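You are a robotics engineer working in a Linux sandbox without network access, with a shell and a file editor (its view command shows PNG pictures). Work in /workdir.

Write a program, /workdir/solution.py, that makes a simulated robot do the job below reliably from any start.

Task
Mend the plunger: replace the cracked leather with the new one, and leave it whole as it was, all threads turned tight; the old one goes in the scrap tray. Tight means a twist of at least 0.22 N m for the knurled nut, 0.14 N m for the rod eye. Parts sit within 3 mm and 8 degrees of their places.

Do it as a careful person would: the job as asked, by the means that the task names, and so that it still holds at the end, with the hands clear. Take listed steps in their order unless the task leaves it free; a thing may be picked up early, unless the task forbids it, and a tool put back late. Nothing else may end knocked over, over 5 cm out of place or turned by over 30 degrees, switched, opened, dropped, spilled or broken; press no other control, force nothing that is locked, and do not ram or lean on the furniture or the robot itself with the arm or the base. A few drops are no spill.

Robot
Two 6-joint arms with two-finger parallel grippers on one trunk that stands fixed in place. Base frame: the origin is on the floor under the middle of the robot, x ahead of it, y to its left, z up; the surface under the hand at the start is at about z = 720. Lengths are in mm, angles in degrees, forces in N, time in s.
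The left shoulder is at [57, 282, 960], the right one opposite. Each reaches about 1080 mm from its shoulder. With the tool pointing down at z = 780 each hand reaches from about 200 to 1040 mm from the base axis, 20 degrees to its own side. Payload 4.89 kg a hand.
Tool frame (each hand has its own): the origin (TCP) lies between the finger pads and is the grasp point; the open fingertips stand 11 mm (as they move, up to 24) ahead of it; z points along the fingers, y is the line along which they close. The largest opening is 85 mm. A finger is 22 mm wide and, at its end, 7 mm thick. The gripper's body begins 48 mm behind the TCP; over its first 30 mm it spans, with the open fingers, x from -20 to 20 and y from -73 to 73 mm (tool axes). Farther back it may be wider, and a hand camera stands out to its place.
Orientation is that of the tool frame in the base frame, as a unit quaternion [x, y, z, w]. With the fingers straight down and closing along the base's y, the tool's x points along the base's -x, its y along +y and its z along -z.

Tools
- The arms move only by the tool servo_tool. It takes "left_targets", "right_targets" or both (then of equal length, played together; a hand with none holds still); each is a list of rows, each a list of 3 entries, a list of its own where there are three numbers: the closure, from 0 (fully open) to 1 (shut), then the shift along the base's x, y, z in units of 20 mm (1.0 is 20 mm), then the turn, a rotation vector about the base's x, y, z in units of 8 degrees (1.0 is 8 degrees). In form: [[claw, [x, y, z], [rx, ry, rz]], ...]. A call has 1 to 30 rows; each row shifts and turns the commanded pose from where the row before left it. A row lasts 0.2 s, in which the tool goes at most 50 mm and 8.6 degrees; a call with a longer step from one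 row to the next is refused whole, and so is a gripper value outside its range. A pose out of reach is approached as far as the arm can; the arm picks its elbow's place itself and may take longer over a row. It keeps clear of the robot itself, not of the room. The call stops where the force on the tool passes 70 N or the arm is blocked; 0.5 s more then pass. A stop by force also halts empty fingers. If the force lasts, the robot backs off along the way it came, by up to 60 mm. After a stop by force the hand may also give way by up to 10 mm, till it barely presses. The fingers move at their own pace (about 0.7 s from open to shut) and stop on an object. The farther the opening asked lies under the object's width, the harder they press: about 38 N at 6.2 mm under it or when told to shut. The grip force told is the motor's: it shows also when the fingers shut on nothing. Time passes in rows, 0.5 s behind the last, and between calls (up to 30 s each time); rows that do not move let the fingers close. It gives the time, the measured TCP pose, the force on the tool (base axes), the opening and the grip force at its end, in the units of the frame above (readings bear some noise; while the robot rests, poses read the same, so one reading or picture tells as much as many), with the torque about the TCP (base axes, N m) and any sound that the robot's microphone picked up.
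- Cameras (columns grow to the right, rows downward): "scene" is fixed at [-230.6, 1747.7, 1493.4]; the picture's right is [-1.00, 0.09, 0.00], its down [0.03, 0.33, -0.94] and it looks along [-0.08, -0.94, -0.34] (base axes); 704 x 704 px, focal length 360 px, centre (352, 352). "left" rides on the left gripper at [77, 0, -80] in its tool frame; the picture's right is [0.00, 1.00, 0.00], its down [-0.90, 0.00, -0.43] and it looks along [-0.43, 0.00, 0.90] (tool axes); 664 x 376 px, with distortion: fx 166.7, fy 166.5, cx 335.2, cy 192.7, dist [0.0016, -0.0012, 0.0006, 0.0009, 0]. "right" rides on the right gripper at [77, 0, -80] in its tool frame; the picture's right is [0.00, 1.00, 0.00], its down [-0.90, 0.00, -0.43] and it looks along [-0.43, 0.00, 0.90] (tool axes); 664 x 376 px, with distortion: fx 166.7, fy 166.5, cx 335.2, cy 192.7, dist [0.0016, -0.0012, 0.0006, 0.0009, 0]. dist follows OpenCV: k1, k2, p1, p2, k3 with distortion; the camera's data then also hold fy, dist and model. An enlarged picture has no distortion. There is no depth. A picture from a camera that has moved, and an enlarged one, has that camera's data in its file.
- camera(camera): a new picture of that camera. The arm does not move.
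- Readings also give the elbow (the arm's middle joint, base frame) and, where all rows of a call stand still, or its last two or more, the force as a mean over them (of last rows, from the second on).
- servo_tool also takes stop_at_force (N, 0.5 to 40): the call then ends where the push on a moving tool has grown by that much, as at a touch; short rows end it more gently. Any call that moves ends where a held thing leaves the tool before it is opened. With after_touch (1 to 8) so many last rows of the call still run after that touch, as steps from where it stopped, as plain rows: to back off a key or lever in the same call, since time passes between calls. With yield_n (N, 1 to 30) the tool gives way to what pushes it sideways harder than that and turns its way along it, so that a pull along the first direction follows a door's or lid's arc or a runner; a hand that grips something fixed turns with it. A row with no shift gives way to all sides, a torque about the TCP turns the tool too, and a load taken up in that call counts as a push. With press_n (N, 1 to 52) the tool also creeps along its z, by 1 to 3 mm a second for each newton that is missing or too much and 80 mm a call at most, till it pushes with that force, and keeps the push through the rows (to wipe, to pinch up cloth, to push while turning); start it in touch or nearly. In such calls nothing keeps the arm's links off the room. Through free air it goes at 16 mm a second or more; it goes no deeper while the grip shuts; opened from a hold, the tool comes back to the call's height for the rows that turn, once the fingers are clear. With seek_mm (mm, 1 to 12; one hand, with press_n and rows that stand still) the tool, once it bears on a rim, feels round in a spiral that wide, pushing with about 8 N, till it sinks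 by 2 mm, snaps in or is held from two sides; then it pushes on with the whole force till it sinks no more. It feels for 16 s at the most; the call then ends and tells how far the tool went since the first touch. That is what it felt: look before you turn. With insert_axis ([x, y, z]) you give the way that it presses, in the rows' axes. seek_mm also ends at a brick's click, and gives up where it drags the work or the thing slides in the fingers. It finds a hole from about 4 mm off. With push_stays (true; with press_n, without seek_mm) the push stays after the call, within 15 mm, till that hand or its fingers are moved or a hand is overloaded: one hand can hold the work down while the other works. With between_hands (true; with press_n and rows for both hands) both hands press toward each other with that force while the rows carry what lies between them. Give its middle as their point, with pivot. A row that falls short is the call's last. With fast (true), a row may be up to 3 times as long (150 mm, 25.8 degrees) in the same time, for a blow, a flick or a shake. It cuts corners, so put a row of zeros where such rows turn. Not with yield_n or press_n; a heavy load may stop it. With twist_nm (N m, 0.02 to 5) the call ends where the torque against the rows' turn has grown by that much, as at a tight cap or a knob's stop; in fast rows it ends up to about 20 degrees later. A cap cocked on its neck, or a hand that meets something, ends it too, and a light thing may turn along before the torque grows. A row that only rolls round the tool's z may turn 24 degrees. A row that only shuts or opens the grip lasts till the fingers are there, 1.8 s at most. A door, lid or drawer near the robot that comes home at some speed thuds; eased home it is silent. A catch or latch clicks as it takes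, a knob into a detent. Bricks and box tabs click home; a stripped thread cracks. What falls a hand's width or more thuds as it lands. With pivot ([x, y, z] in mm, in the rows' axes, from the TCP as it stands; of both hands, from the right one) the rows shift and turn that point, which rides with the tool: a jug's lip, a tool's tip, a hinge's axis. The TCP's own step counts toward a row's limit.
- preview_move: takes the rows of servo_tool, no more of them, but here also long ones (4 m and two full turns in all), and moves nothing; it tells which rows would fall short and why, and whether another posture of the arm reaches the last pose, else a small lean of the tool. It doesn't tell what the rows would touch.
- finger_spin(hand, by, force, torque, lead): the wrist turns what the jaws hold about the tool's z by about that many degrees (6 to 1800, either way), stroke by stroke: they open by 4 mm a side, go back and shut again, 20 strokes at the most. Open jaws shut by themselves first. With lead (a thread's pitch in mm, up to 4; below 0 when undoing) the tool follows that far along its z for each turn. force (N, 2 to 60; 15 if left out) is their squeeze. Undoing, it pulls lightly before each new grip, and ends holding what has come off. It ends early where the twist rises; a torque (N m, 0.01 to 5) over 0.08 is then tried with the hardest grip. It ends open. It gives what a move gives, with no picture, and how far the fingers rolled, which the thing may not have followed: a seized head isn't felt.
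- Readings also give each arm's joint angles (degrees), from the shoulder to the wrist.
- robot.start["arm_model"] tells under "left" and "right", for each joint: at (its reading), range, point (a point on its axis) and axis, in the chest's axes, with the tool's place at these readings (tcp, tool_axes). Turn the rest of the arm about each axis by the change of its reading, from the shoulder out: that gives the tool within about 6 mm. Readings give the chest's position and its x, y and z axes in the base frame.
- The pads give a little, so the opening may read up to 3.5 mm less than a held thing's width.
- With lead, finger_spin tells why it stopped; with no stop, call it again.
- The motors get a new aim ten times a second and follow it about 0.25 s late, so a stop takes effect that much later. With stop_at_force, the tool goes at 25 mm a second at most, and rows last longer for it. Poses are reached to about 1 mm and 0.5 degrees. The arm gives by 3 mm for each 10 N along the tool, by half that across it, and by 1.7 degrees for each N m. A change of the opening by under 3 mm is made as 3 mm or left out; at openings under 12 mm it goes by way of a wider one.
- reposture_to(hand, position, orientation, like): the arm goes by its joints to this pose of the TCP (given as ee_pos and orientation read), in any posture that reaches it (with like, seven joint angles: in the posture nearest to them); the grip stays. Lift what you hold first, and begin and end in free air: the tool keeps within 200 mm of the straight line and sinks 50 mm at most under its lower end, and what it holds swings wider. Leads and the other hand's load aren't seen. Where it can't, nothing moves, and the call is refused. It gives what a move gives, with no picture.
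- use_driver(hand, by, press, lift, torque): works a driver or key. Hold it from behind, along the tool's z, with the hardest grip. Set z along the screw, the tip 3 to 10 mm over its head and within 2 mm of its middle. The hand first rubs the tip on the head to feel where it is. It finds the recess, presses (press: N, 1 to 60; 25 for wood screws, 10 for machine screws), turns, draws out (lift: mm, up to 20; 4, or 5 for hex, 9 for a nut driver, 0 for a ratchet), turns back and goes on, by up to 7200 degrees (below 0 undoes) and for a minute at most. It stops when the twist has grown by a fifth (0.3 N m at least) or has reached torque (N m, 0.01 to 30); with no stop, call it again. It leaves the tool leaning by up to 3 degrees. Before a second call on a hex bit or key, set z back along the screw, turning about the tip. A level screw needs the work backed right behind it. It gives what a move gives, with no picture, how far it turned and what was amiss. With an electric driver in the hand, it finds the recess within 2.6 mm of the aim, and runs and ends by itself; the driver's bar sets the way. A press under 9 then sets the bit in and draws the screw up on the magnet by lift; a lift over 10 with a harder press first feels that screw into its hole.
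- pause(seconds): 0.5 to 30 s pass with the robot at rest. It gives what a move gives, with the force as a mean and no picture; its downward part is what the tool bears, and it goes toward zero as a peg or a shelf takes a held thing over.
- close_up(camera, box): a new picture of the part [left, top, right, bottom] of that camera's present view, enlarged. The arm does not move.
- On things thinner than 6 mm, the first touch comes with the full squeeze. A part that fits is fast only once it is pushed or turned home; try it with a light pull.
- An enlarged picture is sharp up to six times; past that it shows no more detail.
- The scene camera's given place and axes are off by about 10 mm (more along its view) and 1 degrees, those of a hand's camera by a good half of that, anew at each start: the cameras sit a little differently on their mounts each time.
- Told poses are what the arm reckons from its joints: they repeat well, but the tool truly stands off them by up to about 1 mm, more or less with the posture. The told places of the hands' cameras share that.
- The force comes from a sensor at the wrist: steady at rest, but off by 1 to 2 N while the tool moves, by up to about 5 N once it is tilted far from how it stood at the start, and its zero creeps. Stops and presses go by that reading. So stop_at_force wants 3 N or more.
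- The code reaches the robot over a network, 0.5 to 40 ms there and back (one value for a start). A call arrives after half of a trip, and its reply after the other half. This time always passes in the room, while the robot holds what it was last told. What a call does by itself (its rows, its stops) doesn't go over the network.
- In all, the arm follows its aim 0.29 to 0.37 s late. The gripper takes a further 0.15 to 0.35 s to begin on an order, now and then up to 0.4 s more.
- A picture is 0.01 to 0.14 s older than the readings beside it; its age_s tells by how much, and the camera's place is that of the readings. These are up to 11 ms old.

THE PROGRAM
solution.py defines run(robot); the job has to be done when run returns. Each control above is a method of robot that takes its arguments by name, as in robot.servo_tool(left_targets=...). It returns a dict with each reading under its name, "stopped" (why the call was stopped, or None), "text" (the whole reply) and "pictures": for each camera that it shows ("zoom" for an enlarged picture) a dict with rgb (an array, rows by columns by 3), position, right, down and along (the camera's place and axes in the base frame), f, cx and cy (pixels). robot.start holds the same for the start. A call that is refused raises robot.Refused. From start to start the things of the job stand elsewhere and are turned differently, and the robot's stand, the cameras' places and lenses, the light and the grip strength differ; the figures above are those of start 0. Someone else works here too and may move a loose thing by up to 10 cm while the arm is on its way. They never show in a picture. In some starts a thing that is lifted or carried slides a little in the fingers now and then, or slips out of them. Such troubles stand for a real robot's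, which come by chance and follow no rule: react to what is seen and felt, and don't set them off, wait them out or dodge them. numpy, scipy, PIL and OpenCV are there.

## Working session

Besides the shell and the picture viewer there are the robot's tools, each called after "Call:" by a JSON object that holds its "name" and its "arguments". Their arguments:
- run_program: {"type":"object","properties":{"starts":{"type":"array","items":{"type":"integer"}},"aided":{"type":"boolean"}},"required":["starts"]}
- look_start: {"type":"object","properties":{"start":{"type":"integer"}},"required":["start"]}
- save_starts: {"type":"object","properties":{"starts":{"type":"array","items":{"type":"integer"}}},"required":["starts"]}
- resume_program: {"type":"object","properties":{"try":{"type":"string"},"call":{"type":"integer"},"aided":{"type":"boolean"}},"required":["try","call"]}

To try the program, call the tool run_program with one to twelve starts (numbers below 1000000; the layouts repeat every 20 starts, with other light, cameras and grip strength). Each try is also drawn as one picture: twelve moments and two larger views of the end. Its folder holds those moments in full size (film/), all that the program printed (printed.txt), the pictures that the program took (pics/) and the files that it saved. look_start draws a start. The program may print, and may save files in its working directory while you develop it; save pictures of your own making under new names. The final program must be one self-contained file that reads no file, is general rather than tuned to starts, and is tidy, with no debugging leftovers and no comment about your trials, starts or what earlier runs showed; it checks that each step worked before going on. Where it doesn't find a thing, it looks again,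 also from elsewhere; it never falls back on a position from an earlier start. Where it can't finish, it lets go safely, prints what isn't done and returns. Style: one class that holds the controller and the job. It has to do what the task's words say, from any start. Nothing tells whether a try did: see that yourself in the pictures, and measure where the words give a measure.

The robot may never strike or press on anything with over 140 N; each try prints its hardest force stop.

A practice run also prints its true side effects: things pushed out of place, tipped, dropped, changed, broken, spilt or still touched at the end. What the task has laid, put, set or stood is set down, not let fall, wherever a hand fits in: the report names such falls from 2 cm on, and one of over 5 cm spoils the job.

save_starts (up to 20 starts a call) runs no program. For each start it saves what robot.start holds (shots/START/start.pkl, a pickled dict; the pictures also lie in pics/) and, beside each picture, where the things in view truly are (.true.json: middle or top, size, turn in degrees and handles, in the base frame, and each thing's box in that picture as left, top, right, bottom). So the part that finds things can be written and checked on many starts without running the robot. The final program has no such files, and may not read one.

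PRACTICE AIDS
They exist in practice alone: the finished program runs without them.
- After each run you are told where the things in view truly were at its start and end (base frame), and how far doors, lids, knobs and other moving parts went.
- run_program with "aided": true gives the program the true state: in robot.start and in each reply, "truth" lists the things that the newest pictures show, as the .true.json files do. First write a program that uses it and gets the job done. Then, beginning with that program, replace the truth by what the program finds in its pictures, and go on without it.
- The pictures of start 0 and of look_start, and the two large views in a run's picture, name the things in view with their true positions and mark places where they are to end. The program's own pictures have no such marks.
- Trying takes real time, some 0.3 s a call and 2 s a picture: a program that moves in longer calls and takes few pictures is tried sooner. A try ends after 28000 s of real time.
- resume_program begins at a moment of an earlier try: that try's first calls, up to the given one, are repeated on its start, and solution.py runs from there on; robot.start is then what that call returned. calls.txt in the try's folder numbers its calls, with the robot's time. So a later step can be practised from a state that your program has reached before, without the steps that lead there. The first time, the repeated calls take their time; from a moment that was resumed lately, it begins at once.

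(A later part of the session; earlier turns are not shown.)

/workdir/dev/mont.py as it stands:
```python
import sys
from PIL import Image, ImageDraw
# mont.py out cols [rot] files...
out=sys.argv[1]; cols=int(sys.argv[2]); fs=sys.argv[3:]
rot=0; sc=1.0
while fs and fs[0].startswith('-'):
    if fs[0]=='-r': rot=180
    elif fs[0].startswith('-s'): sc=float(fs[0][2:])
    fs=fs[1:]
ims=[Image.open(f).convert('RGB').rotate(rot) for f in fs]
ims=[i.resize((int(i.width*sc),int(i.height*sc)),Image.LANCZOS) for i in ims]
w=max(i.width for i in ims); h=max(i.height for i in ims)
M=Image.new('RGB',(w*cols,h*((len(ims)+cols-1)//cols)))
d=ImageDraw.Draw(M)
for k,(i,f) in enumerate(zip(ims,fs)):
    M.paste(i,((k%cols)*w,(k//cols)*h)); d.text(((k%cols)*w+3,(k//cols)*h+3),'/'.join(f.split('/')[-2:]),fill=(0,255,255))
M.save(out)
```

Call:
{"name": "run_program", "arguments": {"starts": [420,427,430,432,433,435,436,438,443,454,466,479]}}

```text
start 420: the program ran to its end; ended at 808 s after 448 calls; force stops 0; side effects: none; picture: runs/025_start420/film.png
truly, at the start (base frame, mm): new leather middle [678.0, -242.0, 740.0], turned -108.0 degrees; follower ring middle [650.0, -20.0, 794.0], turned -90.0 degrees; valve disc middle [650.0, -20.0, 829.0], turned -90.0 degrees; valve weight middle [650.0, -20.0, 844.0], turned -90.0 degrees; knurled nut middle [650.0, -20.0, 816.0], turned -90.0 degrees; rod eye middle [650.0, -20.0, 887.0], turned -90.0 degrees; cracked leather middle [650.0, -20.0, 785.0], turned -90.0 degrees; scrap tin top [738.0, 315.0, 724.0], turned -81.0 degrees
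truly, at the end (base frame, mm): new leather middle [650.0, -20.0, 785.0], turned -108.0 degrees; follower ring middle [651.0, -20.0, 794.0], turned -94.0 degrees; valve disc middle [650.0, -20.0, 829.0], turned -91.0 degrees; valve weight middle [650.0, -19.0, 844.0], turned -90.0 degrees; knurled nut middle [650.0, -20.0, 816.0], turned 60.0 degrees; rod eye middle [650.0, -20.0, 887.0], turned -91.0 degrees; cracked leather middle [738.0, 314.0, 734.0], turned -60.0 degrees; scrap tin top [738.0, 315.0, 724.0], turned -81.0 degrees
The knurled nut has taken a twist of 0.60 N m.
The rod eye has taken a twist of 0.73 N m.
The plunger is mended, and the old leather lies in the scrap tray.

start 427: the program ran to its end; ended at 777 s after 447 calls; force stops 0; side effects: none; picture: runs/025_start427/film.png
truly, at the start (base frame, mm): new leather middle [745.0, -365.0, 740.0], turned -66.0 degrees; follower ring middle [700.0, -170.0, 794.0], turned -90.0 degrees; valve disc middle [700.0, -170.0, 829.0], turned -90.0 degrees; valve weight middle [700.0, -170.0, 844.0], turned -90.0 degrees; knurled nut middle [700.0, -170.0, 816.0], turned -90.0 degrees; rod eye middle [700.0, -170.0, 887.0], turned -90.0 degrees; cracked leather middle [700.0, -170.0, 785.0], turned -90.0 degrees; scrap tin top [752.0, 163.0, 724.0], turned -118.0 degrees
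truly, at the end (base frame, mm): new leather middle [701.0, -170.0, 785.0], turned -68.0 degrees; follower ring middle [700.0, -170.0, 794.0], turned -89.0 degrees; valve disc middle [701.0, -170.0, 829.0], turned -90.0 degrees; valve weight middle [700.0, -170.0, 844.0], turned -90.0 degrees; knurled nut middle [700.0, -170.0, 816.0], turned 54.0 degrees; rod eye middle [700.0, -170.0, 887.0], turned -90.0 degrees; cracked leather middle [752.0, 162.0, 734.0], turned -91.0 degrees; scrap tin top [752.0, 163.0, 724.0], turned -118.0 degrees
truly, parts that move: cream market box left lid wing turns from 90 (shut) to 0 (open) degrees: 0 at the start, 0 to 0 on the way, 0 at the end; cream market box lid turns from 90 (shut) to 0 (open) degrees: 0 at the start, 0 to 0 on the way, 0 at the end; cream market box lid flap turns from 90 (shut) to 0 (open) degrees: 0 at the start, 0 to 0 on the way, 0 at the end
The knurled nut has taken a twist of 0.50 N m.
The rod eye has taken a twist of 0.58 N m.
The plunger is mended, and the old leather lies in the scrap tray.

start 430: the program ran to its end; ended at 766 s after 430 calls; force stops 0; side effects: none; picture: runs/025_start430/film.png
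truly, at the start (base frame, mm): new leather middle [705.0, -249.0, 740.0], turned -74.0 degrees; follower ring middle [650.0, -70.0, 794.0], turned -90.0 degrees; valve disc middle [650.0, -70.0, 829.0], turned -90.0 degrees; valve weight middle [650.0, -70.0, 844.0], turned -90.0 degrees; knurled nut middle [650.0, -70.0, 816.0], turned -90.0 degrees; rod eye middle [650.0, -70.0, 887.0], turned -90.0 degrees; cracked leather middle [650.0, -70.0, 785.0], turned -90.0 degrees; scrap tin top [747.0, 249.0, 724.0], turned -119.0 degrees; leather board middle [705.0, -249.0, 725.0], turned -74.0 degrees; plunger stand middle [650.0, -70.0, 797.0], turned -90.0 degrees; pump leaflet middle [913.0, -367.0, 853.0], turned -95.0 degrees
truly, at the end (base frame, mm): new leather middle [650.0, -70.0, 785.0], turned -76.0 degrees; follower ring middle [650.0, -70.0, 794.0], turned -94.0 degrees; valve disc middle [649.0, -70.0, 829.0], turned -90.0 degrees; valve weight middle [650.0, -70.0, 844.0], turned -90.0 degrees; knurled nut middle [650.0, -70.0, 816.0], turned 66.0 degrees; rod eye middle [650.0, -70.0, 887.0], turned -90.0 degrees; cracked leather middle [747.0, 249.0, 734.0], turned -90.0 degrees; scrap tin top [747.0, 249.0, 724.0], turned -119.0 degrees
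The knurled nut has taken a twist of 0.53 N m.
The rod eye has taken a twist of 0.76 N m.
The plunger is mended, and the old leather lies in the scrap tray.

start 432: the program ran to its end; ended at 837 s after 462 calls; force stops 0; side effects: none; picture: runs/025_start432/film.png
truly, at the start (base frame, mm): new leather middle [692.0, -312.0, 740.0], turned -91.0 degrees; follower ring middle [650.0, -70.0, 794.0], turned -90.0 degrees; valve disc middle [650.0, -70.0, 829.0], turned -90.0 degrees; valve weight middle [650.0, -70.0, 844.0], turned -90.0 degrees; knurled nut middle [650.0, -70.0, 816.0], turned -90.0 degrees; rod eye middle [650.0, -70.0, 887.0], turned -90.0 degrees; cracked leather middle [650.0, -70.0, 785.0], turned -90.0 degrees; scrap tin top [713.0, 279.0, 724.0], turned -118.0 degrees; leather board middle [692.0, -312.0, 725.0], turned -91.0 degrees; plunger stand middle [650.0, -70.0, 797.0], turned -90.0 degrees
truly, at the end (base frame, mm): new leather middle [650.0, -70.0, 785.0], turned -91.0 degrees; follower ring middle [650.0, -71.0, 794.0], turned -89.0 degrees; valve disc middle [651.0, -71.0, 829.0], turned -91.0 degrees; valve weight middle [649.0, -71.0, 844.0], turned -91.0 degrees; knurled nut middle [650.0, -70.0, 816.0], turned 66.0 degrees; rod eye middle [650.0, -70.0, 887.0], turned -93.0 degrees; cracked leather middle [714.0, 277.0, 734.0], turned -91.0 degrees; scrap tin top [713.0, 279.0, 724.0], turned -118.0 degrees
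truly, parts that move: cream market box lid flap turns from 90 (shut) to 0 (open) degrees: 0 at the start, 0 to 0 on the way, 0 at the end
The knurled nut has taken a twist of 0.56 N m.
The rod eye has taken a twist of 0.61 N m.
The plunger is mended, and the old leather lies in the scrap tray.

start 433: the program ran to its end; ended at 866 s after 507 calls; force stops 0; side effects: none; picture: runs/025_start433/film.png
truly, at the start (base frame, mm): new leather middle [688.0, -261.0, 740.0], turned -81.0 degrees; follower ring middle [650.0, -20.0, 794.0], turned -90.0 degrees; valve disc middle [650.0, -20.0, 829.0], turned -90.0 degrees; valve weight middle [650.0, -20.0, 844.0], turned -90.0 degrees; knurled nut middle [650.0, -20.0, 816.0], turned -90.0 degrees; rod eye middle [650.0, -20.0, 887.0], turned -90.0 degrees; cracked leather middle [650.0, -20.0, 785.0], turned -90.0 degrees; scrap tin top [688.0, 315.0, 724.0], turned -105.0 degrees; leather board middle [688.0, -261.0, 725.0], turned -81.0 degrees; pump leaflet middle [912.0, -332.0, 853.0], turned -86.0 degrees; blackcurrant jam jar middle [811.0, -698.0, 969.0], turned -174.0 degrees
truly, at the end (base frame, mm): new leather middle [650.0, -19.0, 785.0], turned -76.0 degrees; follower ring middle [650.0, -20.0, 794.0], turned -97.0 degrees; valve disc middle [649.0, -19.0, 829.0], turned -90.0 degrees; valve weight middle [650.0, -19.0, 844.0], turned -91.0 degrees; knurled nut middle [650.0, -20.0, 816.0], turned 51.0 degrees; rod eye middle [650.0, -20.0, 887.0], turned -91.0 degrees; cracked leather middle [690.0, 315.0, 734.0], turned -89.0 degrees; scrap tin top [688.0, 315.0, 724.0], turned -105.0 degrees
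truly, parts that move: cream market box lid flap turns from 90 (shut) to 0 (open) degrees: 0 at the start, 0 to 0 on the way, 0 at the end
Trying again: the new leather slipped out of the fingers.
Trying again: the new leather is not where it was seen.
The knurled nut has taken a twist of 0.53 N m.
The rod eye has taken a twist of 0.72 N m.
The plunger is mended, and the old leather lies in the scrap tray.

start 435: the program ran to its end; ended at 741 s after 433 calls; force stops 0; side effects: none; picture: runs/025_start435/film.png
truly, at the start (base frame, mm): new leather middle [756.0, -266.0, 740.0], turned -70.0 degrees; follower ring middle [700.0, -20.0, 794.0], turned -90.0 degrees; valve disc middle [700.0, -20.0, 829.0], turned -90.0 degrees; valve weight middle [700.0, -20.0, 844.0], turned -90.0 degrees; knurled nut middle [700.0, -20.0, 816.0], turned -90.0 degrees; rod eye middle [700.0, -20.0, 887.0], turned -90.0 degrees; cracked leather middle [700.0, -20.0, 785.0], turned -90.0 degrees; scrap tin top [758.0, 285.0, 724.0], turned -119.0 degrees
truly, at the end (base frame, mm): new leather middle [700.0, -20.0, 785.0], turned -73.0 degrees; follower ring middle [700.0, -19.0, 794.0], turned -96.0 degrees; valve disc middle [700.0, -21.0, 829.0], turned -89.0 degrees; valve weight middle [700.0, -21.0, 844.0], turned -89.0 degrees; knurled nut middle [700.0, -20.0, 816.0], turned 64.0 degrees; rod eye middle [700.0, -20.0, 887.0], turned -91.0 degrees; cracked leather middle [759.0, 285.0, 734.0], turned -75.0 degrees; scrap tin top [758.0, 285.0, 724.0], turned -119.0 degrees
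truly, parts that move: cream market box lid flap turns from 90 (shut) to 0 (open) degrees: 0 at the start, 0 to 0 on the way, 0 at the end
The knurled nut has taken a twist of 0.56 N m.
The rod eye has taken a twist of 0.49 N m.
The plunger is mended, and the old leather lies in the scrap tray.

start 436: the program ran to its end; ended at 797 s after 450 calls; force stops 0; side effects: none; picture: runs/025_start436/film.png
truly, at the start (base frame, mm): new leather middle [679.0, -265.0, 740.0], turned -118.0 degrees; follower ring middle [650.0, -70.0, 794.0], turned -90.0 degrees; valve disc middle [650.0, -70.0, 829.0], turned -90.0 degrees; valve weight middle [650.0, -70.0, 844.0], turned -90.0 degrees; rod eye middle [650.0, -70.0, 887.0], turned -90.0 degrees; cracked leather middle [650.0, -70.0, 785.0], turned -90.0 degrees; scrap tin top [718.0, 269.0, 724.0], turned -113.0 degrees; leather board middle [679.0, -265.0, 725.0], turned -118.0 degrees
truly, at the end (base frame, mm): new leather middle [649.0, -70.0, 785.0], turned -119.0 degrees; follower ring middle [649.0, -70.0, 794.0], turned -92.0 degrees; valve disc middle [650.0, -71.0, 829.0], turned -91.0 degrees; valve weight middle [649.0, -70.0, 844.0], turned -91.0 degrees; knurled nut middle [650.0, -70.0, 816.0], turned 53.0 degrees; rod eye middle [650.0, -70.0, 887.0], turned -91.0 degrees; cracked leather middle [716.0, 266.0, 734.0], turned -92.0 degrees; scrap tin top [718.0, 269.0, 724.0], turned -113.0 degrees
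truly, parts that move: cream market box left lid wing turns from 90 (shut) to 0 (open) degrees: 0 at the start, 0 to 0 on the way, 0 at the end; cream market box lid turns from 90 (shut) to 0 (open) degrees: 0 at the start, 0 to 0 on the way, 0 at the end; cream market box lid flap turns from 90 (shut) to 0 (open) degrees: 0 at the start, 0 to 0 on the way, 0 at the end
The knurled nut has taken a twist of 0.56 N m.
The rod eye has taken a twist of 0.73 N m.
The plunger is mended, and the old leather lies in the scrap tray.

start 438: the program ran to its end; ended at 768 s after 459 calls; force stops 0; side effects: none; picture: runs/025_start438/film.png
truly, at the start (base frame, mm): new leather middle [722.0, -160.0, 740.0], turned -100.0 degrees; follower ring middle [700.0, 30.0, 794.0], turned -90.0 degrees; valve disc middle [700.0, 30.0, 829.0], turned -90.0 degrees; valve weight middle [700.0, 30.0, 844.0], turned -90.0 degrees; knurled nut middle [700.0, 30.0, 816.0], turned -90.0 degrees; rod eye middle [700.0, 30.0, 887.0], turned -90.0 degrees; cracked leather middle [700.0, 30.0, 785.0], turned -90.0 degrees; scrap tin top [749.0, 363.0, 724.0], turned -100.0 degrees; leather board middle [722.0, -160.0, 725.0], turned -100.0 degrees
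truly, at the end (base frame, mm): new leather middle [700.0, 30.0, 785.0], turned -104.0 degrees; follower ring middle [700.0, 30.0, 794.0], turned -75.0 degrees; valve disc middle [701.0, 31.0, 829.0], turned -89.0 degrees; valve weight middle [700.0, 31.0, 844.0], turned -89.0 degrees; knurled nut middle [700.0, 30.0, 816.0], turned 64.0 degrees; rod eye middle [700.0, 30.0, 887.0], turned -91.0 degrees; cracked leather middle [749.0, 363.0, 734.0], turned -73.0 degrees; scrap tin top [749.0, 363.0, 724.0], turned -100.0 degrees
truly, parts that move: cream market box left lid wing turns from 90 (shut) to 0 (open) degrees: 0 at the start, 0 to 0 on the way, 0 at the end; cream market box lid turns from 90 (shut) to 0 (open) degrees: 0 at the start, 0 to 0 on the way, 0 at the end; cream market box lid flap turns from 90 (shut) to 0 (open) degrees: 0 at the start, 0 to 0 on the way, 0 at the end; cream market box right lid wing turns from 90 (shut) to 0 (open) degrees: 0 at the start, 0 to 0 on the way, 0 at the end
The knurled nut has taken a twist of 0.49 N m.
The rod eye has taken a twist of 0.57 N m.
The plunger is mended, and the old leather lies in the scrap tray.

start 443: the program ran to its end; ended at 875 s after 512 calls; force stops 0; side effects: none; picture: runs/025_start443/film.png
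truly, at the start (base frame, mm): new leather middle [712.0, 278.0, 740.0], turned 85.0 degrees; follower ring middle [750.0, 70.0, 794.0], turned 90.0 degrees; valve disc middle [750.0, 70.0, 829.0], turned 90.0 degrees; valve weight middle [750.0, 70.0, 844.0], turned 90.0 degrees; knurled nut middle [750.0, 70.0, 816.0], turned 90.0 degrees; rod eye middle [750.0, 70.0, 887.0], turned 90.0 degrees; cracked leather middle [750.0, 70.0, 785.0], turned 90.0 degrees; scrap tin top [658.0, -307.0, 724.0], turned 70.0 degrees; pump leaflet middle [503.0, 374.0, 853.0], turned 89.0 degrees; scrap tray middle [658.0, -307.0, 732.0], turned 70.0 degrees; leather board middle [712.0, 278.0, 725.0], turned 85.0 degrees
truly, at the end (base frame, mm): new leather middle [750.0, 70.0, 785.0], turned 68.0 degrees; follower ring middle [750.0, 69.0, 794.0], turned 69.0 degrees; valve disc middle [751.0, 70.0, 829.0], turned 90.0 degrees; valve weight middle [750.0, 70.0, 844.0], turned 91.0 degrees; knurled nut middle [750.0, 70.0, 816.0], turned -80.0 degrees; rod eye middle [750.0, 70.0, 887.0], turned 89.0 degrees; cracked leather middle [657.0, -307.0, 734.0], turned 61.0 degrees; scrap tin top [658.0, -307.0, 724.0], turned 70.0 degrees; pump leaflet middle [503.0, 374.0, 853.0], turned 89.0 degrees
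truly, parts that move: cream market box lid flap turns from 90 (shut) to 0 (open) degrees: 0 at the start, 0 to 0 on the way, 0 at the end
Trying again: the follower ring slipped out of the fingers.
Trying again: the new leather slipped out of the fingers.
Trying again: the follower ring slipped out of the fingers.
Trying again: the knurled nut slipped out of the fingers.
The knurled nut has taken a twist of 0.49 N m.
The rod eye has taken a twist of 0.38 N m.
The plunger is mended, and the old leather lies in the scrap tray.

start 454: the program ran to its end; ended at 774 s after 450 calls; force stops 0; side effects: none; picture: runs/025_start454/film.png
truly, at the start (base frame, mm): new leather middle [665.0, 286.0, 740.0], turned 81.0 degrees; follower ring middle [750.0, 70.0, 794.0], turned 90.0 degrees; valve disc middle [750.0, 70.0, 829.0], turned 90.0 degrees; valve weight middle [750.0, 70.0, 844.0], turned 90.0 degrees; knurled nut middle [750.0, 70.0, 816.0], turned 90.0 degrees; rod eye middle [750.0, 70.0, 887.0], turned 90.0 degrees; cracked leather middle [750.0, 70.0, 785.0], turned 90.0 degrees; scrap tin top [670.0, -251.0, 724.0], turned 68.0 degrees; pump leaflet middle [490.0, 390.0, 853.0], turned 90.0 degrees; scrap tray middle [670.0, -251.0, 732.0], turned 68.0 degrees
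truly, at the end (base frame, mm): new leather middle [750.0, 71.0, 785.0], turned 79.0 degrees; follower ring middle [751.0, 71.0, 794.0], turned 86.0 degrees; valve disc middle [750.0, 71.0, 829.0], turned 90.0 degrees; valve weight middle [750.0, 71.0, 844.0], turned 90.0 degrees; knurled nut middle [750.0, 70.0, 816.0], turned -135.0 degrees; rod eye middle [750.0, 70.0, 887.0], turned 88.0 degrees; cracked leather middle [669.0, -248.0, 734.0], turned 88.0 degrees; scrap tin top [670.0, -251.0, 724.0], turned 68.0 degrees; pump leaflet middle [490.0, 390.0, 853.0], turned 90.0 degrees
Trying again: the knurled nut slipped out of the fingers.
The knurled nut has taken a twist of 0.55 N m.
The rod eye has taken a twist of 0.68 N m.
The plunger is mended, and the old leather lies in the scrap tray.

start 466: the program ran to its end; ended at 788 s after 448 calls; force stops 0; side effects: none; picture: runs/025_start466/film.png
truly, at the start (base frame, mm): new leather middle [707.0, -197.0, 740.0], turned -103.0 degrees; follower ring middle [650.0, 30.0, 794.0], turned -90.0 degrees; valve disc middle [650.0, 30.0, 829.0], turned -90.0 degrees; valve weight middle [650.0, 30.0, 844.0], turned -90.0 degrees; rod eye middle [650.0, 30.0, 887.0], turned -90.0 degrees; cracked leather middle [650.0, 30.0, 785.0], turned -90.0 degrees; scrap tin top [677.0, 347.0, 724.0], turned -87.0 degrees; plunger stand middle [650.0, 30.0, 797.0], turned -90.0 degrees; leather board middle [707.0, -197.0, 725.0], turned -103.0 degrees
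truly, at the end (base frame, mm): new leather middle [650.0, 30.0, 785.0], turned -105.0 degrees; follower ring middle [651.0, 30.0, 794.0], turned -97.0 degrees; valve disc middle [650.0, 30.0, 829.0], turned -91.0 degrees; valve weight middle [650.0, 29.0, 844.0], turned -90.0 degrees; knurled nut middle [650.0, 30.0, 816.0], turned 42.0 degrees; rod eye middle [650.0, 30.0, 887.0], turned -90.0 degrees; cracked leather middle [677.0, 347.0, 734.0], turned -75.0 degrees; scrap tin top [677.0, 347.0, 724.0], turned -87.0 degrees
The knurled nut has taken a twist of 0.51 N m.
The rod eye has taken a twist of 0.61 N m.
The plunger is mended, and the old leather lies in the scrap tray.

start 479: the program ran to its end; ended at 748 s after 441 calls; force stops 0; side effects: none; picture: runs/025_start479/film.png
truly, at the start (base frame, mm): new leather middle [679.0, -354.0, 740.0], turned -87.0 degrees; follower ring middle [650.0, -120.0, 794.0], turned -90.0 degrees; valve disc middle [650.0, -120.0, 829.0], turned -90.0 degrees; valve weight middle [650.0, -120.0, 844.0], turned -90.0 degrees; knurled nut middle [650.0, -120.0, 816.0], turned -90.0 degrees; rod eye middle [650.0, -120.0, 887.0], turned -90.0 degrees; cracked leather middle [650.0, -120.0, 785.0], turned -90.0 degrees; scrap tin top [689.0, 215.0, 724.0], turned -109.0 degrees; pump leaflet middle [906.0, -440.0, 853.0], turned -92.0 degrees; leather board middle [679.0, -354.0, 725.0], turned -87.0 degrees; blackcurrant jam jar middle [811.0, -798.0, 969.0], turned -174.0 degrees
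truly, at the end (base frame, mm): new leather middle [651.0, -120.0, 785.0], turned -88.0 degrees; follower ring middle [651.0, -120.0, 794.0], turned -95.0 degrees; valve disc middle [650.0, -120.0, 829.0], turned -89.0 degrees; valve weight middle [651.0, -120.0, 844.0], turned -90.0 degrees; rod eye middle [650.0, -120.0, 887.0], turned -92.0 degrees; cracked leather middle [690.0, 215.0, 734.0], turned -105.0 degrees; scrap tin top [689.0, 215.0, 724.0], turned -109.0 degrees
truly, parts that move: cream market box left lid wing turns from 90 (shut) to 0 (open) degrees: 0 at the start, 0 to 0 on the way, 0 at the end; cream market box lid turns from 90 (shut) to 0 (open) degrees: 0 at the start, 0 to 0 on the way, 0 at the end; cream market box lid flap turns from 90 (shut) to 0 (open) degrees: 0 at the start, 0 to 0 on the way, 0 at the end; cream market box right lid wing turns from 90 (shut) to 0 (open) degrees: 0 at the start, 0 to 0 on the way, 0 at the end
The knurled nut has taken a twist of 0.53 N m.
The rod eye has taken a twist of 0.67 N m.
The plunger is mended, and the old leather lies in the scrap tray.
```

```bash
cd /workdir && for s in 433 443; do ls runs/025_start$s/pics/*zoom.png | tail -6; done > /tmp/l.txt; python3 dev/mont.py /tmp/m.png 4 -s0.55 $(cat /tmp/l.txt); cat /tmp/l.txt; ls runs/025_start443/film
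```

```text
runs/025_start433/pics/493_zoom.png
runs/025_start433/pics/500_zoom.png
runs/025_start433/pics/556_zoom.png
runs/025_start433/pics/557_zoom.png
runs/025_start433/pics/558_zoom.png
runs/025_start433/pics/559_zoom.png
runs/025_start443/pics/497_zoom.png
runs/025_start443/pics/505_zoom.png
runs/025_start443/pics/561_zoom.png
runs/025_start443/pics/562_zoom.png
runs/025_start443/pics/563_zoom.png
runs/025_start443/pics/564_zoom.png
00_0s.png
01_44s.png
02_67s.png
03_105s.png
04_151s.png
05_215s.png
06_273s.png
07_384s.png
08_531s.png
09_694s.png
10_771s.png
11_875s.png
```

View /tmp/m.png

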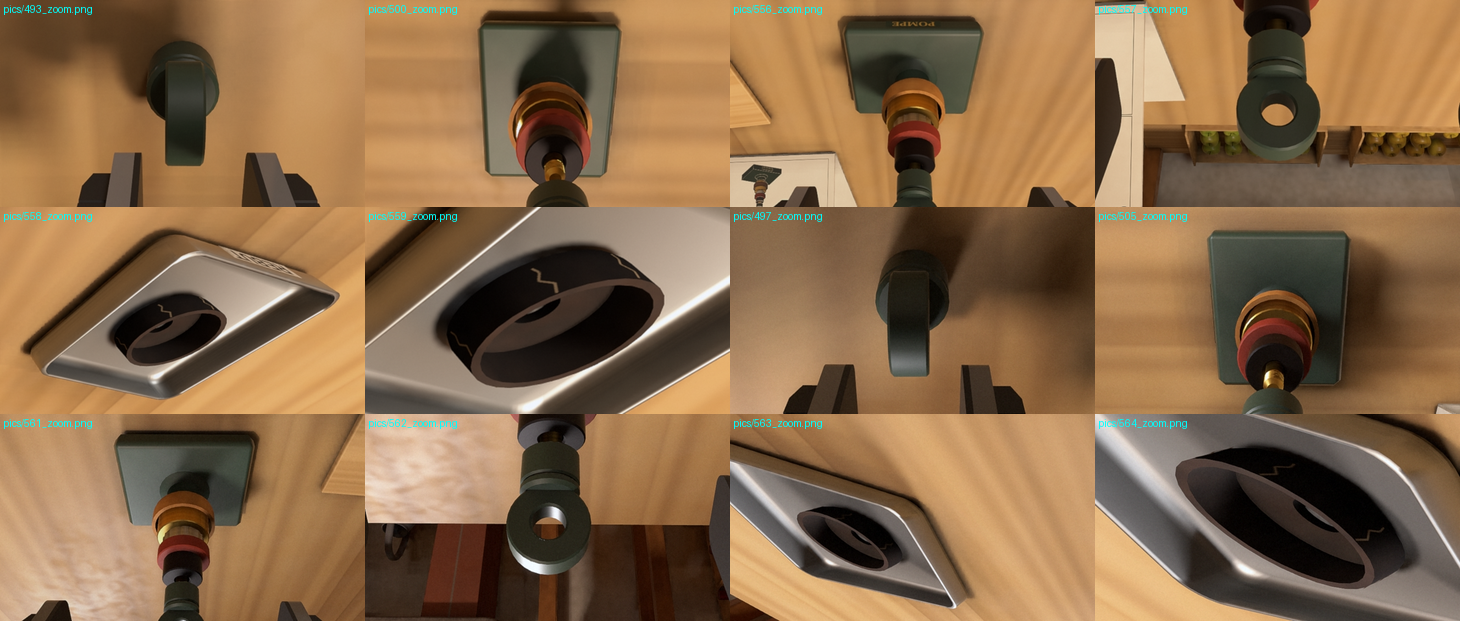

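View /workdir/runs/025_start443/film.png

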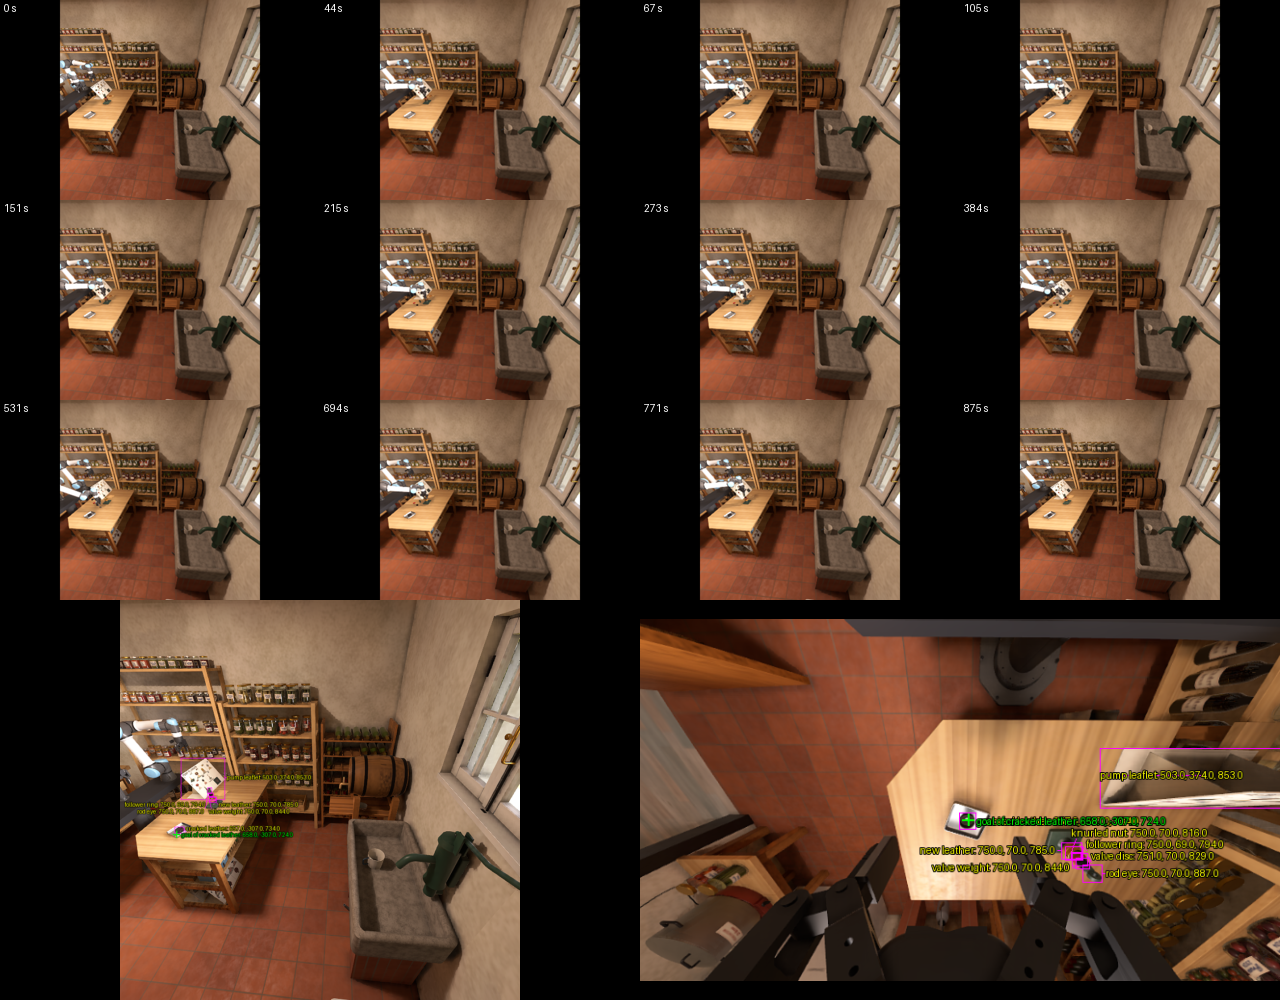

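```bash
cd /workdir && for s in 420 427 430 432 435 436 438 454 466 479; do ls runs/025_start$s/pics/*zoom.png | tail -4 | sed -n '1p;3p'; done > /tmp/l.txt; python3 dev/mont.py /tmp/m.png 4 -s0.5 $(cat /tmp/l.txt); md5sum solution.py
```

```text
b37d36bf710c20d01afed96e21417626  solution.py
```

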